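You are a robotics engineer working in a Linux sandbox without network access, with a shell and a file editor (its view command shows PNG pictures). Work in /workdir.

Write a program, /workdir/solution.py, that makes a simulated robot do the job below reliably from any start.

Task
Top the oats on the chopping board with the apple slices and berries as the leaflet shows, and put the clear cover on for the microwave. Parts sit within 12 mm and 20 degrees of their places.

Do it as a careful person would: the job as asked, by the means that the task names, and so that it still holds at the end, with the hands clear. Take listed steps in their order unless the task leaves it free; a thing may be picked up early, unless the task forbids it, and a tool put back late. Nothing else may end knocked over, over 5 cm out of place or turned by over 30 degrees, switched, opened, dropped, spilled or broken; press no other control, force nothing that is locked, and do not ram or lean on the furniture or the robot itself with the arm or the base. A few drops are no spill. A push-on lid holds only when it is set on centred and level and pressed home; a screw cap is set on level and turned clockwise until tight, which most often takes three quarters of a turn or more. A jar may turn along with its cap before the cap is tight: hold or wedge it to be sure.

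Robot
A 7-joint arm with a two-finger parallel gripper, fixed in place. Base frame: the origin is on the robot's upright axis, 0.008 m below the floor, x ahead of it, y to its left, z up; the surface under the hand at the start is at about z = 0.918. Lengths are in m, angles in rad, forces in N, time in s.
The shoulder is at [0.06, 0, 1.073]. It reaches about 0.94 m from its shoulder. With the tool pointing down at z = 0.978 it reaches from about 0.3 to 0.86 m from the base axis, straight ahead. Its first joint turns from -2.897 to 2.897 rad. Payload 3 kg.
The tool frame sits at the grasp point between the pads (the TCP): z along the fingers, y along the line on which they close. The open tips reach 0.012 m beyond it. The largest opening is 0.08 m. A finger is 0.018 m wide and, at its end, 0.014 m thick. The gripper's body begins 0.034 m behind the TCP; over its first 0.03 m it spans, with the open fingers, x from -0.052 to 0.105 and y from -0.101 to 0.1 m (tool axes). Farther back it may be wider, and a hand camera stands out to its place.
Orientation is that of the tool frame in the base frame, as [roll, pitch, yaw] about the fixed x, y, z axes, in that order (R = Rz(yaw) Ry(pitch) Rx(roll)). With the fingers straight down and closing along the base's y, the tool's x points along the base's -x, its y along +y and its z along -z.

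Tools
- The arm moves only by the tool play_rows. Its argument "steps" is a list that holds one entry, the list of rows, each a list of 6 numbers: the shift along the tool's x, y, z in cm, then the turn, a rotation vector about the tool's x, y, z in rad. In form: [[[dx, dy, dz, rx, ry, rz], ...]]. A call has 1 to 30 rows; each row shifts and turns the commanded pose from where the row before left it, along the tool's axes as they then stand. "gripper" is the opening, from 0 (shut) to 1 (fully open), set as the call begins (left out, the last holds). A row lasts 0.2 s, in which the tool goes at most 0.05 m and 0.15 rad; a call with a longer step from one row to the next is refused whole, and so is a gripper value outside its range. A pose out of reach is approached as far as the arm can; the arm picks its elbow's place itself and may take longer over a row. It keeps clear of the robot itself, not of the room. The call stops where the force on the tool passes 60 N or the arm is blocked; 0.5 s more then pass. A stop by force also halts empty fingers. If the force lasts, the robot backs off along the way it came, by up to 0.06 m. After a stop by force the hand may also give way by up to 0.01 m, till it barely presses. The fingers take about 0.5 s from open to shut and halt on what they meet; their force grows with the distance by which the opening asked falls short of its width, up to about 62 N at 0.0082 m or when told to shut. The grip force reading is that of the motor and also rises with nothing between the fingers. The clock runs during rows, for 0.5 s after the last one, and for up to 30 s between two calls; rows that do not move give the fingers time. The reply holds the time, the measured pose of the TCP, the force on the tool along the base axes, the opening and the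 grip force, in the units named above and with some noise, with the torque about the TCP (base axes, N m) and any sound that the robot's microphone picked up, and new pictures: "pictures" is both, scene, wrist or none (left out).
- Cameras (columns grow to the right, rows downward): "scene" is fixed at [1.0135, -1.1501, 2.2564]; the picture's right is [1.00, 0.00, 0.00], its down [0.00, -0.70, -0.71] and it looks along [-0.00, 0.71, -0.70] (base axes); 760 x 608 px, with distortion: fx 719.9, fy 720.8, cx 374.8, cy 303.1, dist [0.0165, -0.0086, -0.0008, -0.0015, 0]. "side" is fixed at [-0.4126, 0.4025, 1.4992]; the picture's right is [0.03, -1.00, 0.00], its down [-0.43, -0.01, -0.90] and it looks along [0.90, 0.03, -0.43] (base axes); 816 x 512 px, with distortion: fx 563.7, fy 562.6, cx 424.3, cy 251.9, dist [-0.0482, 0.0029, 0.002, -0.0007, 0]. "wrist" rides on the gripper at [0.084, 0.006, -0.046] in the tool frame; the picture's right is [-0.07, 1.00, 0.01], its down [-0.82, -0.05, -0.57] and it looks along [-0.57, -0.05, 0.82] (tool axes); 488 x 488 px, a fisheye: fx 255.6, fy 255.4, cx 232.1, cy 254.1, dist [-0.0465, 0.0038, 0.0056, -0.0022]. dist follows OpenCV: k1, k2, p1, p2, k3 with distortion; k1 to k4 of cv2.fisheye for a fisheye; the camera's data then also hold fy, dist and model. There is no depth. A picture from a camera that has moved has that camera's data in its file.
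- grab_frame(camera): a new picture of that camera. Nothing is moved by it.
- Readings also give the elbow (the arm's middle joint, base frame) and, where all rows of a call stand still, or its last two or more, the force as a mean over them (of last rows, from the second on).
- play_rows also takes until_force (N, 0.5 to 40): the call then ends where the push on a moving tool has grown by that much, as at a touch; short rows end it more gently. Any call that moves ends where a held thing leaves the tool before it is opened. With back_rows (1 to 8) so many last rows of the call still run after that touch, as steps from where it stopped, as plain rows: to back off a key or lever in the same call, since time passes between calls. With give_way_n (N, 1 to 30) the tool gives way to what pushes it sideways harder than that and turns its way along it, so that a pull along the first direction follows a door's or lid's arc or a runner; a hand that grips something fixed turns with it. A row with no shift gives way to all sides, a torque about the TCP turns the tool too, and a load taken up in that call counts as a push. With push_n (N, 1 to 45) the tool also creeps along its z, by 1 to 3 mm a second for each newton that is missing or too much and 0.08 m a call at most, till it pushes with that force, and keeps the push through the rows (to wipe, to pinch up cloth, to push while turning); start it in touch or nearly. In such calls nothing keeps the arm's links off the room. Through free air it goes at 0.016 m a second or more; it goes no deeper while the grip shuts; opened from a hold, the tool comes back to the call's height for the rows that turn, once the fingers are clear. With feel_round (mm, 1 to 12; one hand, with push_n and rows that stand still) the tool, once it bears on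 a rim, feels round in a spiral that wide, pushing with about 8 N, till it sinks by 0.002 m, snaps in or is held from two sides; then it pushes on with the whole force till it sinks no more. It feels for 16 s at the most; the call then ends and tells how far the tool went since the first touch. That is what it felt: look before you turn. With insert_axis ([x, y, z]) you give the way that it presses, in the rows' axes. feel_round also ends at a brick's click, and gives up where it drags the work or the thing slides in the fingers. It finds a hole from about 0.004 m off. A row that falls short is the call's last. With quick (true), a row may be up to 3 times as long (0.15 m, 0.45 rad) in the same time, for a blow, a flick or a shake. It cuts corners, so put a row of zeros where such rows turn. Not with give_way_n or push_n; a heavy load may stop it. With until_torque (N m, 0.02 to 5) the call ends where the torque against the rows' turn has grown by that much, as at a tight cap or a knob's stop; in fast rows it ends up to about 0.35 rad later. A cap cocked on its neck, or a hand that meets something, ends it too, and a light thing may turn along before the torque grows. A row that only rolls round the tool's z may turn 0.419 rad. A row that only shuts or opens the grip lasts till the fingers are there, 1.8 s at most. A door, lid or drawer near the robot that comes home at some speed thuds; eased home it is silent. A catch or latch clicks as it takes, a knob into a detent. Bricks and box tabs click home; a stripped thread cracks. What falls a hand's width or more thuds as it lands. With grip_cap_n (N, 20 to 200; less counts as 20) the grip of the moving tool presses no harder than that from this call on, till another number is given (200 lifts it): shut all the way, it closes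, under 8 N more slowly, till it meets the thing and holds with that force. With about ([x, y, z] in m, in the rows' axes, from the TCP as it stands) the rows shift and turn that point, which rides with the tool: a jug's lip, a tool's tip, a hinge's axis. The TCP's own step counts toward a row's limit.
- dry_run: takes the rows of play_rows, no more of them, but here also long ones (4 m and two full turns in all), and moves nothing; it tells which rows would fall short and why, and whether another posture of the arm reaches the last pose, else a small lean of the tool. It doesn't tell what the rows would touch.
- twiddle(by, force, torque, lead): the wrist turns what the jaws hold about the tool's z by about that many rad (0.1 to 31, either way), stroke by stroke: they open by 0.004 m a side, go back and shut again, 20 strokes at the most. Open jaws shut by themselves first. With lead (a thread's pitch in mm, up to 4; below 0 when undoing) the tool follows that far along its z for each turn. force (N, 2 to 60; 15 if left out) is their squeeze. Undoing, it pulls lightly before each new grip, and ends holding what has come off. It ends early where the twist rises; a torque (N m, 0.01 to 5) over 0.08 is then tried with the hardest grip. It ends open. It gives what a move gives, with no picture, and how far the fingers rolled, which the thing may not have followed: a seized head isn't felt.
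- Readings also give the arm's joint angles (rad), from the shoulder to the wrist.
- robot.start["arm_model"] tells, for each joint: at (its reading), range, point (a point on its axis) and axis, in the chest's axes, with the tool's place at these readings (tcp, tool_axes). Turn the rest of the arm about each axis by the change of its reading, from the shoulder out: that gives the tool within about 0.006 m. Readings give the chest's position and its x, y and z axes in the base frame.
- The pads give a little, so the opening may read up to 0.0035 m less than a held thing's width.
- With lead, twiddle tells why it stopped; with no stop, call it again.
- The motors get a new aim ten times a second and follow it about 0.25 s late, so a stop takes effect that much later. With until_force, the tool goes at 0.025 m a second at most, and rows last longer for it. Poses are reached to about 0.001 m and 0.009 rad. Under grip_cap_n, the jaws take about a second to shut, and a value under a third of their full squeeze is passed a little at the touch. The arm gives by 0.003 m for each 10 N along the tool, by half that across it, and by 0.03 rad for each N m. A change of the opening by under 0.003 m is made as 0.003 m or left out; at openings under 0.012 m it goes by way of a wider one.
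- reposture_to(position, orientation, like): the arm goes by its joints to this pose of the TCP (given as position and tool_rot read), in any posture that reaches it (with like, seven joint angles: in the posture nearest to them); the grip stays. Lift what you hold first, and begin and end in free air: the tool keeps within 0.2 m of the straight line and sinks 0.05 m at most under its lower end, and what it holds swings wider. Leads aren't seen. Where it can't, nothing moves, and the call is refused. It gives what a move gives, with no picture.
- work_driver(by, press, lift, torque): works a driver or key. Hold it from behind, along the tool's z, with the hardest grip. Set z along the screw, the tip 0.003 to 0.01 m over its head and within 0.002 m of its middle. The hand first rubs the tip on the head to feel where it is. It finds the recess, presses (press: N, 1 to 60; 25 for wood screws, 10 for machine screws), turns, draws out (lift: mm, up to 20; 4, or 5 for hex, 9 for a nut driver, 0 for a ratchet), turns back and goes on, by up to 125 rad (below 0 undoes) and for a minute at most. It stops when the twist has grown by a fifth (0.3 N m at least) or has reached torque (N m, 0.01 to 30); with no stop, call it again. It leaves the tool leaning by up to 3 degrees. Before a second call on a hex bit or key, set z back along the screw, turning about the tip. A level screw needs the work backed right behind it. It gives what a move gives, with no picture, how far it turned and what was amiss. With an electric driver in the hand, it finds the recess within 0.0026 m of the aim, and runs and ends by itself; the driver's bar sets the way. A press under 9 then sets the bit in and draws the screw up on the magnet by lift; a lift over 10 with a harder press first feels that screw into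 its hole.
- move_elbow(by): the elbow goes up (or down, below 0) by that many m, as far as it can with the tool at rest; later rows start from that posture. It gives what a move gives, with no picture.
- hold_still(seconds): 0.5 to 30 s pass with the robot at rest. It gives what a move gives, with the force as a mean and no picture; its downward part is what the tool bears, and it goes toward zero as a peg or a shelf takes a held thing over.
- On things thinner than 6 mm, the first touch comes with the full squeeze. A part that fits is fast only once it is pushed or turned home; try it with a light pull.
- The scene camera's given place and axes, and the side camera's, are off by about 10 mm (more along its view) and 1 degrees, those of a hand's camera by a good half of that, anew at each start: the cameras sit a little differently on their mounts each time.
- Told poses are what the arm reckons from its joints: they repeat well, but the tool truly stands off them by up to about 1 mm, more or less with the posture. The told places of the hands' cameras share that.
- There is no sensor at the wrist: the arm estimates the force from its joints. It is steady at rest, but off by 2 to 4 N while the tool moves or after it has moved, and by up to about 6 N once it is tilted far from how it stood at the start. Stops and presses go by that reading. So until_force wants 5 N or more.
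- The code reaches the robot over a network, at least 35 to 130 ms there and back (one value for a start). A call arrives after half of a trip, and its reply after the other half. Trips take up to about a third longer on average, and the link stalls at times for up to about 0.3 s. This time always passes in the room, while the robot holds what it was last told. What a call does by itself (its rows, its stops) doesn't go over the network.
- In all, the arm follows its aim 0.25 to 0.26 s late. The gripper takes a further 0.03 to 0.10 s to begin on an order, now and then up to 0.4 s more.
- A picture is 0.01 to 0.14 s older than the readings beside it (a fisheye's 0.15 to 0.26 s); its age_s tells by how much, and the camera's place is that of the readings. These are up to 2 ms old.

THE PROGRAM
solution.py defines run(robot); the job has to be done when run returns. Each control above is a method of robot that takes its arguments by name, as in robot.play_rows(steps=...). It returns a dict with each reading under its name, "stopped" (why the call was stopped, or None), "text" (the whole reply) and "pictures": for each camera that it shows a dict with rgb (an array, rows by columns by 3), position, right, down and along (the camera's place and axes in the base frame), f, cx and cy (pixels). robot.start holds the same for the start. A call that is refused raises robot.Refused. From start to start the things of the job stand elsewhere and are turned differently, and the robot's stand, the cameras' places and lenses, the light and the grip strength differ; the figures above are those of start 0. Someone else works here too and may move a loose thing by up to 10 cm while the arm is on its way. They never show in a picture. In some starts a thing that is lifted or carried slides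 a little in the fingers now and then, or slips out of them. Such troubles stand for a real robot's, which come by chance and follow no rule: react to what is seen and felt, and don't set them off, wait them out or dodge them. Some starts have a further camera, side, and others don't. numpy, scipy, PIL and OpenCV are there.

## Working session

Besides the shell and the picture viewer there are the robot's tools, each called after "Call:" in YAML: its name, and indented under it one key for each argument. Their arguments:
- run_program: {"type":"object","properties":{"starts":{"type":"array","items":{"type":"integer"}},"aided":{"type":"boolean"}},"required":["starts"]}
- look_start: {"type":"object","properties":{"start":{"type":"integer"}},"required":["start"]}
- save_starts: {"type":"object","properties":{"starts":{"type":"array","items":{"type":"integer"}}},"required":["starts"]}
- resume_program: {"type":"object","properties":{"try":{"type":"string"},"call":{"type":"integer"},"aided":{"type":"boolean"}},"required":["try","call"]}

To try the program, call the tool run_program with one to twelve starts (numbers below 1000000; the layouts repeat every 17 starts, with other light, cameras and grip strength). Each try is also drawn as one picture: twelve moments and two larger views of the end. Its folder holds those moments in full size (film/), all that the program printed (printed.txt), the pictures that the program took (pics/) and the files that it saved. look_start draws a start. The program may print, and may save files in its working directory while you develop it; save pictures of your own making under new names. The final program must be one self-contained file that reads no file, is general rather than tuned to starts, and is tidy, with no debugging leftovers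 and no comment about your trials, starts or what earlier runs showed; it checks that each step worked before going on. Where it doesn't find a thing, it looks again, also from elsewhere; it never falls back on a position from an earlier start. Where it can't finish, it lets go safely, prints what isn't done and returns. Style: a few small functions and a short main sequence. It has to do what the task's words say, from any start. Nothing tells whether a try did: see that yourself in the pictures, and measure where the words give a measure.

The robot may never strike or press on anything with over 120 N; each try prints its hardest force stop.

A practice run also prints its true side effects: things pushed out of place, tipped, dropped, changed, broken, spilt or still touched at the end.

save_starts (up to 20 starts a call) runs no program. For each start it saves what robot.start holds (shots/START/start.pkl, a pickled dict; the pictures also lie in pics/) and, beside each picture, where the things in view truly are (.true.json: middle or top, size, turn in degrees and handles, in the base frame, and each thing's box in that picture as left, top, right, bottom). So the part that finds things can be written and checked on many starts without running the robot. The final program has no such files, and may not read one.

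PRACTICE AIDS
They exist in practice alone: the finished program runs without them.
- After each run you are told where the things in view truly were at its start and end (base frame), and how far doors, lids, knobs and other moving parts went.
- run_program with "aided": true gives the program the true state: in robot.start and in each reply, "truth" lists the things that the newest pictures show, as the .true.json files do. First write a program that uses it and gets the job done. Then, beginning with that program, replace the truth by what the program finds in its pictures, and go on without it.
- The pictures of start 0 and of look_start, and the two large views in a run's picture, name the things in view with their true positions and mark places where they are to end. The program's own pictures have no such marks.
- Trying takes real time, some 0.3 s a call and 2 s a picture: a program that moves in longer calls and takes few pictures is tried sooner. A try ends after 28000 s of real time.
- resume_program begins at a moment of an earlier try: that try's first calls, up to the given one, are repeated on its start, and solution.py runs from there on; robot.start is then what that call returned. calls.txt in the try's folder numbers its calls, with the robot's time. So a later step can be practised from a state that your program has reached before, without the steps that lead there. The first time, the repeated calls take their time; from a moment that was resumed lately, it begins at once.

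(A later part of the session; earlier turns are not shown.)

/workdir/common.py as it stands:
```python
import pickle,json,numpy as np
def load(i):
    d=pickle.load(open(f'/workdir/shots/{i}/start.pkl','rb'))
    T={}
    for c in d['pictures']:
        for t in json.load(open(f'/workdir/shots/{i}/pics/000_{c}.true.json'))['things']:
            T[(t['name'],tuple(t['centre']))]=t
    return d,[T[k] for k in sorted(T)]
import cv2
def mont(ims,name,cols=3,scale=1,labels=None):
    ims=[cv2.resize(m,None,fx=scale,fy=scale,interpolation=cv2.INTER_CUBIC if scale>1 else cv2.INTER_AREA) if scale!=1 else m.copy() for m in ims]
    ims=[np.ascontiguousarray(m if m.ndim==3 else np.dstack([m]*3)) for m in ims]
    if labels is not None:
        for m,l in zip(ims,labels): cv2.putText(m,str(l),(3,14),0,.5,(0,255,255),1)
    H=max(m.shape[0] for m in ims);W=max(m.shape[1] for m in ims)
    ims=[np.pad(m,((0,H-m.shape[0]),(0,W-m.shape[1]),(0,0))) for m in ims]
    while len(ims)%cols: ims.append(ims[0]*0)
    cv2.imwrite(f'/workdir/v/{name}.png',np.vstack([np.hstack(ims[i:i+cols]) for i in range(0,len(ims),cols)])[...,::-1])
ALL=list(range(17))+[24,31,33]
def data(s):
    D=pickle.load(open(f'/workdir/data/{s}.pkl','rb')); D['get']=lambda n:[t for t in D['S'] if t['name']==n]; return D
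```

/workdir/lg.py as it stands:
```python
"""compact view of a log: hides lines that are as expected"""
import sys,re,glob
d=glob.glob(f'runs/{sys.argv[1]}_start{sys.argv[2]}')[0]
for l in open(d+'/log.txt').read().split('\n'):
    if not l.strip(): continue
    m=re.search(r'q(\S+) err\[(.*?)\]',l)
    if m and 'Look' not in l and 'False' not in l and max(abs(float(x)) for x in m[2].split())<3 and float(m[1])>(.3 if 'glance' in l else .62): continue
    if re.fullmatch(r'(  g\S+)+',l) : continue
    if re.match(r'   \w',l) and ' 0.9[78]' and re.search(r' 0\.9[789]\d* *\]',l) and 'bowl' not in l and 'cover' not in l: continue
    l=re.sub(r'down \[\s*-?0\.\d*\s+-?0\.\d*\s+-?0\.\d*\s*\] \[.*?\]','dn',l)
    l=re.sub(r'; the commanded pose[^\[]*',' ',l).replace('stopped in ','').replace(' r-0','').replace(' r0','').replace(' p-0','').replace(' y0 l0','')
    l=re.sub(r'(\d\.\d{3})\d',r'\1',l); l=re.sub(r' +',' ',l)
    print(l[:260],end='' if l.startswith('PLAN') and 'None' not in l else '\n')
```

```bash
cd /workdir && cat src/f_arm.py src/g_kitchen.py
```

```text
# ---------------------------------------------------------------- arm

@dataclass
class Pose:
    place: np.ndarray
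    axes: np.ndarray

    def moved(self, shift):
        return Pose(self.place + shift, self.axes)

    def at_height(self, z):
        return self.moved((z - self.place[2]) * UP)

    def near(self, other, distance, angle):
        close = np.linalg.norm(self.place - other.place) < distance
        return close and angle_between(self.axes, other.axes) < angle

    @property
    def heading(self):
        return np.arctan2(self.axes[1, 0] + self.axes[0, 1], self.axes[0, 0] - self.axes[1, 1])

    @property
    def lifted(self):
        return self.moved(0.02 * UP)

    @property
    def hover(self):
        return self.lifted.moved(-0.065 * self.axes[:, 2])

    @property
    def eased(self):
        """For a tool that leans far, an upright pose close by, in which the wrist turns freely."""
        if span(self.axes[:, 2]) < 0.35:
            return self
        out = (self.place - SHOULDER) * [1, 1, 0]
        return Pose(self.place - out * max(0, 1 - 0.72 / span(out)), tool_axes(self.heading))


def tool_axes(heading, pitch=0.0, roll=0.0):
    """Fingers down with the camera toward heading; pitch raises the camera's side."""
    return Rotation.from_euler("ZYX", [heading, -pitch, np.pi + roll]).as_matrix()


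def wrist_turn(pose):
    """The tool's heading, counted from the way to the shoulder within the last joint's range."""
    return wrap(pose.heading - bearing(SHOULDER - pose.place), -0.75 * np.pi)


def strain(pose):
    """0 for an easy pose, growing toward the ends of the arm's reach and its wrist's bend and turn."""
    flange = pose.place - FLANGE * pose.axes[:, 2] - SHOULDER
    x, y, along = flange @ pose.axes
    across = np.hypot(x, y) - WRIST_OFFSET
    reach = np.hypot(along, across)
    cosine = (reach ** 2 + FOREARM ** 2 - UPPER_ARM ** 2) / (2 * reach * FOREARM)
    bend = np.arccos(min(cosine, 1)) - np.arctan2(across, along)
    twist = abs(wrist_turn(pose) - np.pi / 4)
    excess = np.maximum([(reach - 0.67) / 0.046, (bend + 0.1) / 0.37, (twist - 2.4) / 0.35], 0)
    return np.inf if excess.max() > 1 else 0.3 * (excess ** 2).sum()


def path(stops, step=0.045, turn_step=0.13):
    """Poses along straight lines through the stops; the wrist turns the way its joint allows."""
    def numbers(pose):
        heading = wrist_turn(pose) + bearing(pose.place - SHOULDER) + np.pi
        return np.r_[pose.place, rotvec_of(pose.axes @ tool_axes(heading).T), heading]

    poses = stops[:1]
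    for start, end in itertools.pairwise(map(numbers, stops)):
        shift, tilt, twist = map(np.linalg.norm, np.split(end - start, [3, 6]))
        count = int(max(shift / step, (tilt + twist) / turn_step)) + 1
        between = np.linspace(start, end, count + 1)[1:]
        poses += [Pose(x[:3], turn(x[3:6]) @ tool_axes(x[6])) for x in between]
    return poses


def rows_along(poses):
    return [np.r_[100 * (b.place - a.place) @ a.axes, rotvec_of(a.axes.T @ b.axes)].tolist()
            for a, b in itertools.pairwise(poses)]


def block(*ranges):
    """A lattice of points from (first, last, count) in mm along each axis."""
    return np.array(list(itertools.product(*(np.linspace(*r) for r in ranges)))) / 1000


FINGER = np.r_[block((-9, 9, 5), (0, 14, 4), (2, 12, 2)), block((-9, 9, 2), (0, 26, 3), (-28, -10, 3))]
BODY = np.r_[block((-22, 22, 4), (-101, 101, 15), (-34, -34, 1)),
             block((-32, 32, 2), (-103, 103, 13), (-95, -50, 3)),
             block((-53, -53, 1), (-27, 27, 5), (-88, -54, 5)),
             block((-53, -32, 4), (-27, 27, 5), (-45, -45, 1)),
             circle(0.055, -0.14, 12), circle(0.065, -0.2, 12), circle(0.065, -0.28, 12)]
CAMERA = np.r_[block((-55, 12, 6), (-22, 22, 4), (8, 8, 1)),
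               block((30, 30, 1), (-22, 22, 4), (-30, -8, 2))]  # from its lens
UNDERARM = block((-35, 145, 7), (-90, 90, 7), (-75, -75, 1))  # from the wrist, x toward the shoulder


def with_arm(pose, points):
    """Where these points of the tool are in the room, and those under the wrist and the forearm."""
    flange = pose.place - FLANGE * pose.axes[:, 2]
    wrist = flange + WRIST_OFFSET * pose.axes @ direction(bearing((SHOULDER - flange) @ pose.axes))
    underarm = wrist + UNDERARM @ turn(bearing(SHOULDER - wrist) * UP).T
    return np.r_[pose.place + points @ pose.axes.T, underarm]


class Arm:
    def __init__(self, robot):
        self.robot, self.state = robot, robot.start
        picture = robot.grab_frame(camera="wrist")["pictures"]["wrist"]
        self.lens = (picture["position"] - self.pose.place) @ self.pose.axes

    @property
    def pose(self):
        axes = Rotation.from_euler("xyz", self.state["tool_rot"]).as_matrix()
        return Pose(np.array(self.state["position"]), axes)

    @property
    def opening(self):
        return self.state["grip_width"]

    @property
    def holds(self):
        return self.state["grasp_force"] > 0.35 and self.opening > 0.001

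    def hand(self, opening):
        """Points on the hand, in the tool's axes."""
        finger = FINGER + [0, opening / 2, 0]
        return np.r_[finger, finger * [1, -1, 1], BODY, CAMERA + self.lens]

    def play(self, rows=([0.0] * 6,), **options):
        try:
            self.state = self.robot.play_rows(steps=[list(rows)], **options)
        except self.robot.Refused as refusal:
            raise Mishap(refusal) from None

    def go(self, *stops, **options):
        """Move through the stops; False if the arm was stopped or fell far short of one."""
        for stop in stops:
            for _ in range(0 if self.pose.near(stop, 0.001, 0.01) else 5):
                rows = rows_along(path([self.pose, stop]))
                self.play(rows[:30], **options)
                why = self.state["stopped"]
                if why and not ("left the tool" in why and self.holds):
                    return False
                if len(rows) <= 30 and not why:
                    break
            if not self.pose.near(stop, 0.03, 0.15):
                return False
        return True

    def unwind(self):
        """In free air, take the arm out of a twisted posture."""
        if max(abs(self.state["joint angles"][joint]) for joint in (2, 4)) > 1.2:
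            like = [bearing(self.pose.place - SHOULDER), *self.robot.start["joint angles"][1:6], 0.0]
            with contextlib.suppress(self.robot.Refused):
                self.state = self.robot.reposture_to(
                    position=self.state["position"], orientation=self.state["tool_rot"], like=like)

    def reaches(self, *stops):
        rows = rows_along(path([self.pose, *stops], 0.4, 1.2))
        try:
            return "would fall short" not in self.robot.dry_run(steps=[rows])["text"]
        except self.robot.Refused:
            return False

    def grip(self, opening, force=200):
        self.play(gripper=float(np.clip(opening / 0.08, 0, 1)), grip_cap_n=force)

    def pinch(self, width):
        """Take a soft berry: shut a little further at each try, till it is just felt.

        Only the jaws' shortest stroke, of 0.003 m, ends softly; a shorter one asked is made as that.
        """
        if self.opening > width + 0.0095:
            self.grip(width + 0.006)
        for _ in range(7):
            self.grip(self.opening - 0.0024)
            self.grip(self.opening - 0.0024)
            if self.state["grasp_force"] > 0.7 or self.opening < width - 0.004:
                break
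            self.grip(self.opening + 0.005)

    def look(self, hand_end=0.016):
        self.play(pictures="wrist")
        return View(self.state["pictures"]["wrist"], self.pose.place, self.pose.axes, hand_end)

    def with_lens_at(self, place, heading, pitch):
        axes = tool_axes(heading, pitch)
        return Pose(place - axes @ self.lens, axes)


# ---------------------------------------------------------------- looking and getting about

STOCK = {RASPBERRY: 1, SLICE: 3, BLACKBERRY: 3}
CLEARLY_SEEN = {SLICE: 0.68, SKIN_DOWN: 0.76, SKIN_UP: 0.72, RASPBERRY: 0.6, BLACKBERRY: 0.58,
                BOWL: 0.42, COVER: 0.65}


def outward(place):
    return bearing(place - SHOULDER) - 0.1


def tightness(room):
    return np.where(room < 0.2, np.inf, np.maximum(1 - room, 0) ** 2)


def withdraw(arm):
    arm.go(arm.pose.at_height(max(NOMINAL_COUNTER + 0.28, arm.pose.place[2])))


def find_board(arm):
    withdraw(arm)
    views = []
    for azimuths, enough in (((0.1, 0.6, 1.1), 0.45), ((1.5, 0.85, 0.35, -0.4), 0.3), ((-0.9, -1.4), 0.15)):
        for index, azimuth in enumerate(azimuths):
            lens = SHOULDER + RNG.uniform(0.39, 0.45) * direction(azimuth) + 0.25 * UP
            arm.go(arm.with_lens_at(lens, azimuth + np.pi, (0.1, 0.3)[index % 2]))
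            arm.unwind()
            views.append(arm.look())
        board, contrast = spot_board(views)
        if contrast > enough:
            return board, views
    raise Mishap("the chopping board was not found")


def survey_views(arm, board):
    """Pictures from along the board's near side, back along its far side and over its middle."""
    back = wrap(board[3] + np.pi / 2, bearing(board) - np.pi / 2)
    back -= np.pi * (back > bearing(board) + np.pi / 2)
    stations = [(right, -0.15, back + np.pi, pitch)
                for right, pitch in ((-0.26, 0.5), (-0.085, 0), (0.085, 0.5), (0.26, 0))]
    stations += [(right, 0.12, None, 0.6) for right in (0.28, 0.14, 0, -0.14, -0.28)]
    stations += [(-0.1, 0, back - np.pi / 2, 0.2), (0.2, 0, back + np.pi, 0.1)]
    views = []
    for right, far, heading, pitch in stations:
        right += RNG.uniform(-0.02, 0.02)
        lens = board[:3] + right * direction(back - np.pi / 2) + far * direction(back) + 0.236 * UP
        arm.go(arm.with_lens_at(lens, outward(lens) if heading is None else heading, pitch))
        views.append(arm.look())
    return views


@dataclass
class Memory:
    """What is kept from one survey to the next."""
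    undone: list
    moves: int = 0
    false_leads: list = field(default_factory=list)  # places where a thing only seemed to be
    bad_poses: list = field(default_factory=list)  # of the tool, where it was stopped short

    def doubts(self, thing):
        return sum(span(thing.place - place) < 0.015 for place in self.false_leads)

    def trust(self, thing):
        return thing.quality - CLEARLY_SEEN[thing.kind] - 0.15 * self.doubts(thing)

    def misgiving(self, pose):
        failures = sum(span(pose.place - bad.place) < 0.05 and pose.axes[:, 0] @ bad.axes[:, 0] > 0.95
                       for bad in self.bad_poses)
        return failures if failures < 2 else np.inf


class Kitchen:
    """What a survey shows of the work place, and the looks and moves that rest on it."""

    def __init__(self, arm, memory):
        self.arm, self.memory = arm, memory
        self.held, self.load = None, np.zeros((0, 3))  # the load is the held thing's hull in the tool's axes
        board, self.views = find_board(arm)
        self.views += survey_views(arm, board)
        self.counter = Counter(self.views)
        self.cover = self.find_cover()
        self.bowl = self.find_bowl()
        self.fruit, self.carried = [], []
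        self.counter.chart(self.things)

    @property
    def things(self):
        return [thing for thing in (self.bowl, self.cover, *self.fruit) if thing and thing is not self.held]

    @property
    def covered(self):
        """Whether the cover stands so high that it must lie on the bowl."""
        return self.cover.place[2] - COVER_HEIGHT > self.counter.board[2] + 0.03

    def in_bowl(self, thing):
        offset = thing.place - self.bowl.place
        return thing.kind not in (BOWL, COVER) and span(offset) < BOWL_RADIUS and offset[2] > -0.03

    def beside_bowl(self, thing):
        return thing in self.fruit and not self.in_bowl(thing)

    def crowding(self, poses, points, but=()):
        """For each pose, the cost of coming so near to things with the arm and these points of the tool."""
        points = np.array([with_arm(pose, points) for pose in poses])
        rooms = self.counter.rooms(points) + [thing.room(points) for thing in self.things if thing not in but]
        return tightness(np.min(rooms, axis=2)).sum(0)

    def in_free_air(self, poses):
        points = np.r_[self.arm.hand(self.arm.opening), self.load]
        return self.crowding([pose.moved(-0.01 * UP) for pose in poses], points) == 0

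    def route(self, start, goal):
        """The stops of the lowest way to the goal that passes over everything."""
        for z in self.counter.z + np.arange(0.11, 0.36, 0.02):
            over_start, over_goal = (pose.at_height(max(z, pose.place[2])) for pose in (start, goal))
            stops = [over_start, over_start.eased, over_goal.eased, over_goal]
            if self.in_free_air(path(stops, 0.02)).all():
                break
        return [*stops, goal]

    def travel(self, goal):
        if not self.arm.go(*self.route(self.arm.pose, goal)):
            self.memory.bad_poses.append(goal)
            raise Mishap(self.arm.state["stopped"] or "the arm fell short")

    def viewpoint(self, lens):
        """An easy pose in free air with the camera at or near this place."""
        poses, costs = [], []
        for back, rise in itertools.product((0, 0.05, 0.1, 0.15), (0, 0.04, 0.08, 0.12)):
            place = lens - back * direction(outward(lens)) + rise * UP
            for heading, pitch in itertools.product(ALL_ROUND[::2], (0.3, 0)):
                poses.append(self.arm.with_lens_at(place, heading, pitch))
                twist = abs(wrist_turn(poses[-1]) - wrist_turn(self.arm.pose))
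                costs.append(strain(poses[-1]) + 10 * (back + rise) + 0.1 * twist - 0.3 * pitch)
        in_reach = (poses[i] for i in np.argsort(costs) if np.isfinite(costs[i]))
        return next((pose for pose in in_reach if self.in_free_air([pose])), self.arm.pose)

    def look_round(self, thing):
        """Three pictures from over a thing."""
        views = []
        for shift in circle(0.055, 0.165, 3) @ turn(RNG.uniform(0, 2.1) * UP):
            self.travel(self.viewpoint(thing.place + shift))
            views.append(self.arm.look())
        return views

    def past_bowl(self, views):
        return [view.without(self.bowl.hull) for view in views]

    def measure(self, views, thing):
        """Fit a thing closely; one that is nearly level on its support is taken to be just that."""
        kind, oats = thing.kind, self.bowl.place[2] - OATS_DEPTH
        if kind is BOWL:
            return self.measure_bowl(views, thing)
        z = (oats if self.in_bowl(thing) else self.counter.support(thing.place)) + kind.height
        if not kind.ball:
            thing = fit(views, thing)
            if span(thing.lean) > 0.2:
                return thing
            if abs(thing.place[2] - z) > 0.006:
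                z = thing.place[2]
        return fit(views, Thing(kind, np.r_[thing.place[:2], z], thing.yaw), (0.002, 0.0015), free=False)

    def measure_bowl(self, views, lead):
        """The bowl is taken to stand level, unless a leaning one fits clearly better."""
        def level_at(place):
            place = np.r_[place[:2], self.counter.support(place) + BOWL_HEIGHT]
            return fit(views, Thing(BOWL, place), margins[1:], free=False)

        margins = (0.01, 0.005, 0.003, 0.0015)
        leaning = fit(views, lead, margins)
        level = max(level_at(lead.place), level_at(leaning.place), key=quality)
        return leaning if leaning.quality > level.quality + 0.1 else level

    def credit(self, views, thing):
        """The counter's blotches have a blackberry's outline, so its beads count toward its quality."""
        return 0.2 * beadiness(views, thing) if thing.kind is BLACKBERRY and not self.in_bowl(thing) else 0

    def likeliest(self, views, kind, spots, cell, count):
        """As search, preferring what is near the board and has not proved false before."""
        leads = search(views, kind, spots, cell, count)
        for lead in leads:
            lead.quality += 0.5 * min(self.counter.inset(lead.place), 0) + self.credit(views, lead)
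        return sorted(leads, key=self.memory.trust, reverse=True)

    def find_cover(self):
        raised = [self.counter.spots(0.12, 0.005) + rise * UP for rise in (0.02, 0.04, 0.06)]
        spots = np.concatenate([self.counter.spots(0.16, 0.005), *raised])
        return self.likeliest(self.views, COVER, spots, 0.005, 4)[0]

    def find_bowl(self):
        place = np.r_[self.cover.place[:2], self.counter.board[2] + BOWL_HEIGHT]
        if not self.covered:
            spots = self.counter.spots(0.14, 0.012)
            place = self.likeliest(self.views, BOWL, spots, 0.012, 3)[0].place
        return Thing(BOWL, place, self.counter.ahead - np.pi / 2)

    def find_fruit(self, views, spots, wanted, spare, credible):
        """Up to the wanted number of each kind of fruit on these spots, out of so many more leads."""
        found = []
        for kind, count in wanted.items():
            for lead in self.likeliest(views, kind, spots, 0.005, count + spare) if count else []:
                if count and credible(lead) and apart(lead, found):
                    found.append(lead)
                    count -= 1
        return found

    def take_stock(self):
        """Find the fruit in the bowl, then the rest of it."""
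        self.inspect_bowl()
        spots = self.counter.spots(0.2, 0.005)
        spots = spots[(span(spots - SHOULDER) < FARTHEST_GRASP) & (span(spots - self.bowl.place) > 0.06)]
        spots = spots[span(spots - self.cover.place) > COVER_RADIUS]
        names = [fruit.kind.name for fruit in self.fruit]
        missing = {kind: count - names.count(kind.name) for kind, count in STOCK.items()}
        self.fruit += self.find_fruit(self.past_bowl(self.views), spots, missing, 17,
                                      lambda lead: lead.quality > CLEARLY_SEEN[lead.kind] / 2)
        self.counter.chart(self.things)

    def inspect(self, thing):
        """Measure a thing from close by; returns the pictures."""
        views = self.look_round(thing)
        kind = SLICE if thing.kind in SLICES else thing.kind
        radius, cell = {BOWL: (0.12, 0.008), COVER: (0.12, 0.004)}.get(kind, (0.025, 0.004))
        spots = thing.place - kind.height * UP + disc(radius, cell)
        clear = self.past_bowl(views) if self.beside_bowl(thing) else views
        leads = search(clear, kind, spots, cell, 1 + kind.ball)
        best = max(leads, key=lambda lead: lead.quality - 5 * span(lead.place - thing.place))
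        seen = self.measure(clear, best)
        grace = 0.03 * min(self.memory.doubts(thing), 2)  # for a lead that stays the likeliest
        if seen.quality + self.credit(clear, seen) + grace < CLEARLY_SEEN[seen.kind]:
            self.memory.false_leads.append(thing.place)
            raise Mishap(f"the {kind.name} is not where it was seen")
        far_off = span(seen.place - thing.place) > 0.03
        vars(thing).update(vars(seen), yaw=seen.yaw if kind is SLICE else thing.yaw)
        return self.inspect(thing) if far_off else views

    def fruit_in_bowl(self, views):
        def credible(lead):
            expected = lead.kind is SLICE and in_place(lead, self.bowl)
            return lead.quality > (0.4 if expected else 0.66 if lead.kind is SKIN_UP else 0.58)

        spots = self.bowl.place + (disc(0.06, 0.004) - OATS_DEPTH * UP) @ self.bowl.axes.T
        return [self.measure(views, lead) for lead in self.find_fruit(views, spots, STOCK, 4, credible)]

    def inspect_bowl(self):
        """Measure the bowl and the fruit in it."""
        self.fruit = [fruit for fruit in self.fruit if not self.in_bowl(fruit)]
        views = self.inspect(self.bowl)
        self.bowl.yaw = bowl_turn(views, self.bowl)
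        self.fruit += self.fruit_in_bowl(views)

    def glance(self, thing):
        """Whether one picture from here shows the thing still in its place."""
        if thing is self.bowl:
            return self.glance_at_bowl()
        views = [self.arm.look()]
        if self.beside_bowl(thing):
            views = self.past_bowl(views)
        seen = fit(views, thing, (0.002, 0.0015), free=False)
        return seen.quality > 0.2 and span(seen.place - thing.place) < 0.005

    def glance_at_bowl(self, unclear=0.0):
        """As glance, by the edge of the oats; a match elsewhere has to be better than unclear."""
        view, bowl, shifts = self.arm.look(hand_end=-0.03), self.bowl, disc(0.11, 0.002)
        rings = [circle(OATS_RADIUS + margin, -OATS_DEPTH, 64) @ bowl.axes.T for margin in (-0.002, 0.002)]
        inner, outer = (view.colours(bowl.place + shifts[:, None] + ring) for ring in rings)
        scores = np.nan_to_num(np.tanh(oaten(inner - outer) / 2)).mean(1)
        return scores[span(shifts) < 0.012].max() > 0.7 * scores.max() or scores.max() < unclear
```

```bash
cd /workdir && python3 lg.py 051 3101 | head -70 | cut -c1-260; echo ------; python3 lg.py 051 3104 | head -60 | cut -c1-260; cat exp/e17.py; cat mk.sh
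```

```text
SURVEY 36 0.905 49 
 bowl [0.547 0.357 0.986] y327 l0 q0.86 
 cover [0.430 0.502 0.985] q0.79 
 raspb [0.621 0.268 0.930] q0.78 
 apple [0.687 0.332 0.927] y343 l0 q0.98 
 apple [0.817 0.299 0.913] y318 l0 q0.98 
 apple [0.657 0.411 0.927] y125 l0 q0.97 
 black [0.612 0.232 0.930] q0.80 
 black [0.696 0.149 0.916] q0.79 
 black [0.799 0.249 0.916] q0.75
PLAN 46 t 118.8 apple slice [0.687 0.333 0.934] h-17 w135 wd0.018 sl0.013 c0.02 -> [0.569 0.391 0.988] h57 w199 dn g0.0>17.8@19.7
DROP apple slice [0.570 0.392 1.073]
 g30.0>29.8@0.1 g25.0>24.8@0.1 g0.0>0.0@28.6 g25.0>25.0@0.0Looking again: drop.
SURVEY 102 0.905 49 
 bowl [0.547 0.356 0.986] y327 l0 q0.86 
 cover [0.43 0.503 0.985] q0.82 
 raspb [0.621 0.268 0.930] q0.82 
 apple [0.817 0.299 0.913] y319 l0 q0.98 
 apple [0.657 0.412 0.927] y127 l0 q0.96 
 black [0.612 0.232 0.930] q0.82 
 black [0.697 0.148 0.916] q0.82 
 black [0.799 0.249 0.916] q0.79
PLAN 115 t 270.6 apple slice [0.819 0.298 0.922 ] h-43 p26 w116 wd0.018 sl0.013 c0.62 -> [0.505 0.359 0.99 ] h177 p26 w-42 dn g0.0>17.8@19.6 B dn B g25.0>24.8@0.0 g0.0>0.0@28.2 g25.0>25.0@0.0
PLAN 158 t 326.9 apple slice [0.661 0.414 0.934] h17 p-9 w162 wd0.044 sl0.013 c0.87 -> [0.708 0.320 0.935] h-153 p-9 w0 down [-0.2 0.1 -1.1] [-1.7, -0.3, 1.5] g0.0>42.4@19.4
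DROP apple slice [0.671 0.416 1.019]
 SHORT back_off [0.674 0.413 1.086] h10 p-8 r-1 w156 for [0.683 0.417 1.143] h10 p-8 r-1 w156 [0.496, 1.002, 0.309, 0.464, -0.22, 1.826, -2.674]
Looking again: drop.
 SHORT withdraw [0.673 0.413 1.089] h10 p-8 r-1 w156 for [0.674 0.413 1.198 ] h10 p-8 r-1 w156 [0.496, 0.997, 0.307, 0.466, -0.218, 1.829, -2.674]
SURVEY 213 0.905 49 
 bowl [0.547 0.357 0.986] y327 l0 q0.85 
 cover [0.430 0.503 0.985] q0.80 
 raspb [0.620 0.268 0.930] q0.82 
 apple [0.667 0.415 0.927] y124 l0 q0.98 
 black [0.612 0.232 0.930] q0.82 
 black [0.799 0.249 0.916] q0.77 
 black [0.696 0.149 0.916] q0.76
PLAN 223 t 471.4 apple slice [0.670 0.417 0.934] h35 w181 wd0.046 sl0.013 c0.11 -> [0.718 0.270 0.935] h-90 w68 dn g0.0>44.6@18.6 dn g53.0>53.1@0.0 g0.0>0.0@24.8 g53.0>53.3@0.0
PLAN 261 t 528.9 apple slice [0.717 0.274 0.934] h-172 w-15 wd0.018 sl0.013 c0.01 -> [0.565 0.320 0.988] h117 w-95 dn g0.0>17.8@19.7
DROP apple slice [0.657 0.293 1.041]
 g30.0>29.8@0.1 g25.0>24.8@0.0 g0.0>0.0@37.4 g25.0>25.0@0.1Looking again: drop.
 m96 black [0.568 0.419 0.984 ] q0.52 err[-43. 187.4 53. ] tilt0
SURVEY 316 0.906 49 
 bowl [0.546 0.356 0.987 ] y328 l0 q0.81 
 cover [0.430 0.503 0.986 ] q0.80 
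 raspb [0.621 0.269 0.930] q0.83 
 apple [0.653 0.292 0.928 ] y338 l0 q0.98 
 black [0.612 0.232 0.931 ] q0.89 
 black [0.697 0.149 0.917] q0.82
PLAN 324 t 669.0 apple slice [0.658 0.291 0.936] h-23 p-17 w131 wd0.018 sl0.013 c0.55 -> [0.568 0.315 0.990] h-62 p-17 w86 dn g0.0>17.8@19.9 B dn B g25.0>24.6@0.1 g0.0>0.0@22.6 g25.0>25.0@0.0
PLAN 360 t 717.3 raspberry [0.620 0.271 0.937] h120 p34 w-86 wd0.021 sl0.013 c0.90 -> [0.548 0.354 0.991] h-70 p34 w74 dn g27.0>27.0@0.1 g24.6>24.0@0.1 g21.6>21.0@0.0 g26.0>25.9@0.0 g23.5>23.0@0.1 g20.6>20.2@1.3 B dn B g24.0>24.2@0.1
PLAN 403 t 792.5 blackberry [0.611 0.232 0.935 ] h-60 w97 wd0.022 sl0.013 c0.01 -> [0.526 0.395 0.989 ] h-62 w78 dn g28.0>28.2@0.1 g25.8>25.3@0.1 g22.9>22.2@0.9 B dn B g25.0>25.3@0.1
PLAN 442 t 844.0 blackberry [0.696 0.148 0.921 ] h-90 w77 wd0.022 sl0.013 c0.01 -> [0.523 0.32 0.989 ] h-123 w22 dn g28.0>28.3@0.1 g25.9>25.3@0.2 g22.9>22.2@0.0 g27.2>27.4@0.0 g25.0>24.3@0.0 g21.9>21.4@0.8
DROP blackberry [0.551 0.291 1.064]
 g34.0>33.4@0.1 dn g25.0>24.5@0.0Looking again: drop.
SURVEY 504 0.906 49 
 bowl [0.547 0.357 0.987] y327 l0 q0.76 
 cover [0.430 0.502 0.986] q0.77 
 black [0.799 0.249 0.917] q0.75
PLAN 504 t 954.8 blackberry None
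PLAN 511 t 980.7 apple slice None
PLAN 520 t 988.8 raspberry [0.548 0.350 0.987] h-75 w69 wd0.021 sl0.013 c0.67 -> [0.691 0.268 0.935] h-75 w82 dn g27.0>27.5@0.1 g25.1>24.5@0.1 g22.1>21.4@0.1 g26.4>26.6@0.1 g24.2>23.5@0.2 g21.1>20.5@0.2 g25.5>25.4@0.1 g23.0>22.6@0.1 g20.2>19.7@1.0 dn g24.0>23.
PLAN 557 t 1039.3 raspberry [0.690 0.272 0.934] h-75 w82 wd0.021 sl0.013 c0.22 -> [0.549 0.350 0.988] h-70 w74 dn g27.0>26.7@0.1 g24.3>23.7@0.1 g21.3>20.6@0.0 g25.6>25.8@0.0 g23.4>22.7@0.0 g20.3>20.0@1.0 B dn B g24.0>24.0@0.0
PLAN 584 t 1084.5 blackberry None
PLAN 590 t 1107.3 apple slice None
PLAN 597 t 1114.0 raspberry [0.548 0.351 0.987] h-75 w69 wd0.021 sl0.013 c0.32 -> [0.626 0.208 0.935] h-75 w85 dn g27.0>27.0@0.0 g24.6>24.0@0.0 g21.6>21.0@0.0 g26.0>25.9@0.1 g23.5>23.0@0.0 g20.6>20.2@0.3 g25.2>25.1@0.1 g22.7>22.1@0.0 g19.7>19.4@1.6 down [-0.5 
PLAN 636 t 1165.2 raspberry [0.623 0.207 0.934] h-105 w55 wd0.021 sl0.013 c0.22 -> [0.551 0.353 0.988] h-70 w74 dn g27.0>27.4@0.1 g25.0>24.3@0.1 g21.9>21.4@0.1 g26.4>26.4@0.0 g24.0>23.4@0.1 g21.0>20.3@0.0 g25.3>25.4@0.1 g23.0>22.4@0.1 g20.0>19.7@1.1 B dn B g24
PLAN 666 t 1213.4 blackberry None
PLAN 672 t 1236.1 apple slice None
PLAN 683 t 1247.1 raspberry [0.551 0.352 0.987] h-75 w69 wd0.021 sl0.013 c0.57 -> [0.690 0.271 0.935] h-75 w82 dn g27.0>26.7@0.1 g24.3>23.7@0.0 g21.3>20.6@0.0 g25.6>25.8@0.0 g23.4>22.7@0.0 g20.3>19.8@1.1 dn g24.0>23.8@0.0
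PLAN 716 t 1289.9 raspberry [0.690 0.271 0.934] h-75 w82 wd0.021 sl0.013 c0.22 -> [0.548 0.352 0.988] h-70 w74 dn g27.0>26.9@0.0 g24.5>23.8@0.0 g21.4>21.0@0.1 g26.0>25.9@0.1 g23.5>22.9@0.1 g20.5>20.2@2.1 B dn B g24.0>24.2@0.0
------
SURVEY 35 0.917 41 
 bowl [0.585 0.380 0.998] y319 l0 q0.86 
 cover [0.460 0.520 0.997] q0.81 
 raspb [0.656 0.216 0.942] q0.79 
 apple [0.612 0.218 0.939] y306 l0 q0.97 
 apple [0.782 0.334 0.939] y146 l0 q0.96 
 apple [0.707 0.326 0.939] y129 l0 q0.88 
 black [0.646 0.132 0.928] q1.16 
 black [0.855 0.283 0.928] q1.15 
 black [0.669 0.499 0.928] q0.92
PLAN 36 t 77.7 bowl [0.513 0.394 1.000] h-101 r11 w38 wd0.004 sl0.018 c0.00 -> [0.458 0.399 1.000] h-101 r11 w34 g22.0>22.0@0.0 B dn g0.0>4.0@51.4 g22.0>22.0@0.2
PLAN 68 t 152.9 apple slice [0.613 0.217 0.946] h-54 p0 w104 wd0.018 sl0.013 c0.01 -> [0.555 0.415 1.000] h49 w189 down [ 0.1 0. -1. ] [1.5, -0.8, 0.1] g0.0>17.6@19.5
DROP apple slice [0.596 0.274 1.046]
 g30.0>29.5@0.0 g25.0>24.7@0.1 g0.0>0.0@39.9 g25.0>25.0@0.0Looking again: drop.
SURVEY 120 0.919 41 
 bowl [0.528 0.384 1.000] y319 l0 q0.83 
 cover [0.460 0.520 0.999] q0.84 
 raspb [0.656 0.216 0.943] q0.76 
 apple [0.781 0.334 0.941] y144 l0 q0.96 
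 apple [0.592 0.276 0.941] y338 l0 q0.95 
 apple [0.706 0.326 0.941] y129 l0 q0.88 
 black [0.647 0.132 0.930] q1.16 
 black [0.855 0.284 0.930] q1.13 
 black [0.669 0.498 0.930] q1.00
PLAN 127 t 292.4 apple slice [0.706 0.326 0.948] h-50 w103 wd0.018 sl0.013 c0.01 -> [0.555 0.415 1.002] h-131 w9 dn g0.0>17.5@19.7 B dn B g25.0>24.5@0.1 g0.0>0.0@40.1 g25.0>25.0@0.0
PLAN 168 t 347.6 apple slice [0.781 0.335 0.948 ] h-36 p9 w120 wd0.018 sl0.013 c0.29 -> [0.487 0.391 1.002 ] h-11 p9 w127 dn g0.0>17.6@19.9 B dn B g25.0>24.7@0.1 g0.0>0.0@40.1 g25.0>25.0@0.0
PLAN 205 t 397.0 apple slice [0.594 0.276 0.950] h-23 p-17 w130 wd0.018 sl0.013 c0.36 -> [0.542 0.343 1.004] h-71 p-17 w74 dn g0.0>17.6@19.3
DROP apple slice [0.577 0.299 1.063]
 g30.0>30.4@0.1 g25.0>24.5@0.1 g0.0>0.0@40.4 g25.0>25.0@0.1Looking again: drop.
SURVEY 257 0.918 41 
 bowl [0.528 0.383 0.999] y318 l0 q0.77 
 cover [0.460 0.520 0.998] q0.85 
 raspb [0.656 0.216 0.942] q0.75 
 apple [0.576 0.302 0.940] y304 l0 q0.79 
 black [0.646 0.132 0.929] q1.16 
 black [0.855 0.284 0.929] q1.11 
 black [0.669 0.500 0.929] q0.98
PLAN 264 t 534.1 apple slice [0.579 0.301 0.953 ] h-56 p-17 w94 wd0.018 sl0.013 c0.74 -> [0.542 0.342 1.007 ] h-72 p-17 w73 dn g0.0>17.5@19.4
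DROP apple slice [0.576 0.297 1.052]
 g30.0>30.4@0.0 g25.0>25.4@0.1 g0.0>0.0@21.0 g25.0>25.0@0.0Looking again: drop.
SURVEY 315 0.916 40 
 bowl [0.528 0.384 0.997] y319 l0 q0.79 
 cover [0.460 0.520 0.996] q0.80 
 raspb [0.656 0.216 0.941] q0.77 
 apple(skin) [0.609 0.324 0.938] y197 l0 q0.89 
 black [0.855 0.284 0.927] q1.16 
 black [0.646 0.132 0.927] q1.15 
 black [0.669 0.500 0.927] q0.91
PLAN 322 t 669.3 apple slice [0.611 0.321 0.949 ] h106 p43 w-104 wd0.046 sl0.013 c1.02 -> [0.731 0.305 0.950] h135 p-23 w-69 dn g0.0>44.1@16.9 down [-0.9 1.6 -0.2] [1.9, -0.8, 0.2] g53.0>53.1@0.1 g0.0>0.0@29.0 g53.0>52.9@0.1
PLAN 363 t 734.7 apple slice [0.733 0.305 0.945] h-130 w26 wd0.018 sl0.013 c0.00 -> [0.541 0.344 0.999] h-72 w72 dn g0.0>17.6@20.1 B dn B g25.0>24.7@0.1 g0.0>0.0@40.0 g25.0>25.0@0.0
PLAN 406 t 793.0 raspberry [0.658 0.220 0.945] h-120 w40 wd0.021 sl0.013 c0.22 -> [0.533 0.389 0.999] h-139 w2 dn g27.0>27.0@0.1 g24.6>23.9@0.1 g21.5>21.1@0.0 g26.1>25.9@0.0 g23.5>23.0@0.1 g20.6>20.2@1.2 B dn B g24.0>24.1@0.0
PLAN 447 t 863.7 blackberry [0.647 0.133 0.931] h-120 w47 wd0.022 sl0.013 c0.00 -> [0.514 0.427 0.999] h-72 w65 dn g28.0>28.3@0.1 g25.9>25.2@0.1 g22.8>22.1@0.0 g27.1>27.2@0.0 g24.8>24.1@0.1 g21.7>21.4@1.2 B dn B g25.0>25.4@0.0
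PLAN 485 t 918.9 blackberry [0.852 0.284 0.933] h0 p26 w160 wd0.022 sl0.013 c0.36 -> [0.501 0.351 1.001] h-130 p26 w11 dn g28.0>28.4@0.1 g26.0>25.4@0.1 g23.0>22.3@0.0 g27.3>27.4@0.2 g25.0>24.5@0.0 g22.1>21.4@0.8 B dn B g25.0>24.5@0.1
PLAN 527 t 979.1 blackberry [0.667 0.495 0.935] h45 p26 w186 wd0.022 sl0.013 c0.71 -> [0.568 0.376 1.003] h-10 p26 w133 dn g28.0>27.5@0.0 g25.1>24.5@0.1 g22.1>21.6@0.3 g26.6>26.6@0.0 g24.2>23.6@0.1 g21.2>20.9@1.7
DROP blackberry [0.560 0.399 1.067 ]
 g34.0>33.8@0.1 dn g25.0>24.8@0.1Looking again: drop.
SURVEY 591 0.918 41 
 bowl [0.528 0.384 0.999 ] y319 l0 q0.71 
 cover [0.460 0.520 0.998 ] q0.82 
PLAN 591 t 1101.3 blackberry None


_set_down = set_down; _T['drops'] = 0
def set_down(kitchen, thing, grasp, release, goals):
    arm = kitchen.arm; R = _T.setdefault('R', np.random.default_rng(int(abs(arm.lens).sum() * 1e7)))
    if _T['drops'] < 4 and R.random() < (.45 if thing.kind in SLICES else .3):
        _T['drops'] += 1
        P = path([arm.pose, *kitchen.route(arm.pose, release.hover)]); i = min(R.integers(1, len(P) - 1), 28)
        arm.play(rows_along(P[:i + 1])); print('\nDROP', thing.kind.name, arm.pose.place)
        arm.play(rows_along(P[i:i + 3]), gripper=(grasp.width + .012) / .08)
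        raise Mishap('drop')
    return _set_down(kitchen, thing, grasp, release, goals)
cd /workdir; if [ "$1" = final ]; then cat src/*.py > solution.py; else cat src/*.py dev.py > solution.py; fi; python3 -c "import solution"; wc -l solution.pyException ignored on flushing sys.stdout:
BrokenPipeError: [Errno 32] Broken pipe
```

```bash
cd /workdir && ls runs | tail -12 && cat dev.py | head -120 && cat lib.py && cat t39.py
```

```text
049_start316
050_start3008
051_start3101
051_start3102
051_start3103
051_start3104
051_start3105
051_start3106
051_start3107
051_start3108
051_start3109
051_start3110


# ======== development wrapper
import pickle, sys, traceback
_LOG=[]; _T={'truth':[], 'all':[]}
np.set_printoptions(suppress=True,precision=4,linewidth=200)
_N={'bowl':'oat bowl','cover':'microwave cover'}
def _d(t):
    s=f"{t.kind.name[:5]}{'(skin)' if t.kind is SKIN_DOWN else '(skinup)' if t.kind is SKIN_UP else ''} {t.place.round(4)} y{np.degrees(t.yaw):.0f} l{np.degrees(span(t.lean)):.0f} q{t.quality:.2f}"
    c=[x for x in _T['truth'] if x['name']==_N.get(t.kind.name,t.kind.name)]
    if c:
        x=min(c,key=lambda x:span(x['centre']-t.place)); p=t.place-(t.axes[:,2]*t.kind.height/2 if t.kind in (BOWL,COVER) else 0)
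        s+=f" err{((p-x['centre'])*1000).round(1)} tilt{x.get('tilt')}"
    return s
def _p(p):
    e=np.degrees(Rotation.from_matrix(p.axes).as_euler('ZYX')); return f"{p.place.round(4)} h{e[0]:.0f} p{-e[1]:.0f} r{np.degrees(wrap(np.radians(e[2])-np.pi)):.0f} w{np.degrees(wrist_turn(p)):.0f}"
def _wrap(obj,name,after):
    f=getattr(obj,name) if obj else globals()[name]
    def g(*a,**k):
        r=f(*a,**k); after(r,*a,**k); return r
    setattr(obj,name,g) if obj else globals().__setitem__(name,g)
_T['n']=0
def _play(r,arm,rows=None,**k):
    s=arm.state; _T['n']+=1
    if s.get('truth') and 'pictures' in k: _T['truth']=s['truth']
    if s['stopped']: print('  STOP',_T['n'],s['stopped'],s['position'],s['force'],s['grip_width'],s['grasp_force'])
    if 'gripper' in k: print(f"  g{k['gripper']*80:.1f}>{s['grip_width']*1000:.1f}@{s['grasp_force']}",end='')
_wrap(Arm,'play',_play)
def _look(r,arm,**k):
    _LOG.append(dict(tag=[f.name for f in traceback.extract_stack() if f.name not in('g','_look')][-3:],pic=arm.state['pictures']['wrist'],p=arm.pose.place,R=arm.pose.axes,truth=arm.state.get('truth'),w=arm.opening,n=_T['n'],t=arm.state['time'],f=arm.state['grasp_force']))
_wrap(Arm,'look',_look)
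def _reach(r,arm,*s):
    _T['n']+=1
    if not r: print('  unreachable',_p(s[1]),_p(s[-1]))
_wrap(Arm,'reaches',_reach)
_wrap(Arm,'go',lambda r,a,*s,**k: r or a.state['stopped'] or traceback.extract_stack()[-3].name=='survey_views' or print('\n  SHORT',traceback.extract_stack()[-3].name,_p(a.pose),'for',_p(s[-1]),a.state['joint angles']))
_wrap(Kitchen,'measure',lambda r,k,v,t: print(f'\n  m{len(_LOG)}',_d(r),end=''))
_wrap(Kitchen,'take_stock',lambda r,k: print('\nSURVEY',_T['n'],round(k.counter.z,4),round(np.degrees(k.counter.ahead)),*['\n   '+_d(t).split(' err')[0] for t in k.things]))
_fit=fit
def _keep(r,*a,**k): _T['fit']=r
_wrap(None,'fit',_keep)
def _slid(k):
    t=k.held; c=[x for x in _T['truth'] if t and x['name']==_N.get(t.kind.name,t.kind.name)]
    if not c: return ''
    x=min(c,key=lambda x:np.linalg.norm(x['centre']-k.arm.pose.place)); d=((x['centre']-k.arm.pose.place)@k.arm.pose.axes-_T['in'])*1000
    return f' SLID{d.round(0)}' if np.linalg.norm(d[[0,2]])>2.8 else ''
def _took(r,k,t,g): _T['in']=(t.place-(t.axes[:,2]*t.kind.height/2 if t.kind in (BOWL,COVER) else 0)-k.arm.pose.place)@k.arm.pose.axes
_wrap(None,'take',_took)
_wrap(Kitchen,'glance_at_bowl',lambda r,k,**a: print((f' B{len(_LOG)}False' if not r else ' B')+_slid(k),end=''))
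_wrap(Kitchen,'glance',lambda r,k,t,*a: t.kind is BOWL or print(f'\n  glance{len(_LOG)}',r if not isinstance(r,float) else round(r*1000,1),_d(_T['fit']),'grip',k.arm.opening,k.arm.state['grasp_force']))
_wrap(None,'plan',lambda r,k,t,gs,g: print('\nPLAN',_T['n'],'t',k.arm.state['time'],t.kind.name,r and f"{_p(r[0].pose)} wd{r[0].width} sl{r[0].slack} c{r[0].cost:.2f} -> {_p(r[1])}"))
_wrap(None,'descend',lambda r,arm,p,*a: print('  down',((arm.pose.place-p.place)*1000).round(1),arm.state['force'],end=''))
_run=run
def run(robot):
    out=sys.stdout; sys.stdout=open('log.txt','w')
    try: _run(robot)
    except Exception: traceback.print_exc(file=sys.stdout)
    finally:
        sys.stdout.close(); sys.stdout=out; pickle.dump(dict(L=_LOG,fix=View.mount_error,end=[robot.grab_frame(camera=c).get('truth') for c in ('wrist','scene')]),open('log.pkl','wb'))
    import re
    print(' / '.join(re.findall(r'(?:Looking again|Not in place|Nothing is|The oats are|\w*Error).*',open('log.txt').read()))[-700:])
from common import *
import glob,time,sys
exec(''.join(open(f).read() for f in sorted(glob.glob('/workdir/src/*.py'))))
def vs(D,idx):
    return [View(D['L'][i]['pic'],D['L'][i]['p'],D['L'][i]['R'],0.016) for i in idx]
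np.set_printoptions(suppress=True,precision=3,linewidth=200)
show=lambda M: np.clip(np.nan_to_num(np.exp(M)-8),0,255).astype(np.uint8)
KIND={'apple slice':SLICE,'raspberry':RASPBERRY,'blackberry':BLACKBERRY,'oat bowl':BOWL,'microwave cover':COVER}
def true_thing(t):
    k=KIND[t['name']]; p=np.array(t['centre']); tl=t.get('tilt',0) or 0
    if k is SLICE and tl>60: k=SKIN_DOWN if tl<150 else SLICE
    if k in (BOWL,COVER): p[2]+=k.height/2
    return Thing(k,p,np.radians(t['yaw']+180*(tl>150))),tl
class FakeArm(Arm):
    def __init__(s): s.state=dict(position=[.4,.4,1.1],tool_rot=[np.pi,0,np.pi],grip_width=.03,grasp_force=0); s.lens=np.array([.09,0,-.045])
    def reaches(s,*a): return True
def fake(s):
    import os
    D=data(s); k=Kitchen.__new__(Kitchen); k.arm=FakeArm(); k.held=None; k.load=np.zeros((0,3)); k.memory=Memory([]); k.carried=[]
    f=f'/workdir/data/counter{s}.pkl'; k.counter=Counter.__new__(Counter)
    if not os.path.exists(f):
        View.mount_error=np.zeros(6); V=vs(D,range(14)); C=Counter(V); pickle.dump(vars(C),open(f,'wb'))
    vars(k.counter).update(pickle.load(open(f,'rb'))); View.mount_error=D['fix']
    T=[true_thing(t)[0] for t in D['S'] if t['name'] in KIND]
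    k.bowl=[t for t in T if t.kind is BOWL][0]; k.cover=[t for t in T if t.kind is COVER][0]; k.fruit=[t for t in T if t.kind not in (BOWL,COVER)]
    return k,D
def pp(p):
    e=np.degrees(Rotation.from_matrix(p.axes).as_euler('ZYX')); return f"z{p.place[2]:.4f} h{e[0]:.0f} p{-e[1]:.0f} w{np.degrees(wrist_turn(p)):.0f}"
def why(k,t):
    best=[]
    for g in ways_to_take(t):
        P=np.array([g.pose.place+u*(g.pose.hover.place-g.pose.place)+k.arm.hand(g.width+g.slack)@g.pose.axes.T for u in (0,.4,.7)]).reshape(1,-1,3)
        r=[x.min() for x in k.counter.rooms(P)+[x.room(P) for x in k.things if x is not t]]; r=np.r_[r[:5],min(r[5:])]
        if np.isfinite(strain(g.pose)+strain(g.pose.hover)): best.append((r.min(),pp(g.pose)[8:],g.width,tuple(np.minimum(r,9).round(1).tolist())))
    lf=-((t.place-k.counter.leaflet_foot)@direction(k.counter.ahead))
    return f"\n      {t.kind.name} r{span(t.place-SHOULDER):.3f} inset{k.counter.inset(t.place):.3f} bowl{span(t.place-k.bowl.place):.3f} leaf{lf:.3f} {max(best)[1:] if best else 'unreach'}\n"
def runlog(run,s):
    D=pickle.load(open(glob.glob(f'/workdir/runs/{run}_start{s}/log.pkl')[0],'rb')); View.mount_error=D['fix']
    S=[];prev=False
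    for i,l in enumerate(D['L']):
        on='survey_views' in l['tag']
        if on and not prev: S.append([])
        if on: S[-1].append(i)
        prev=on
    D['surveys']=S; return D
def truth_in(D,idx):
    T={}
    for i in idx:
        for t in D['L'][i]['truth'] or []: T[(t['name'],tuple(np.round(t['centre'],2)))]=t
    return list(T.values())
from lib import *
run,s=sys.argv[1:3]; p=np.array(eval(sys.argv[3])); idx=eval(sys.argv[4]); h=int(sys.argv[5]) if len(sys.argv)>5 else 60
D=runlog(run,s); V=vs(D,idx); ims=[]
for v in V:
    c=v.pixels(p).astype(int); im=np.pad(v.rgb,((200,200),(200,200),(0,0))); c=np.clip(c,-100,588)+200
    ims.append(im[c[1]-h:c[1]+h,c[0]-h:c[0]+h])
mont(ims,'crop',min(len(ims),5),300/(2*h),list(idx))
```

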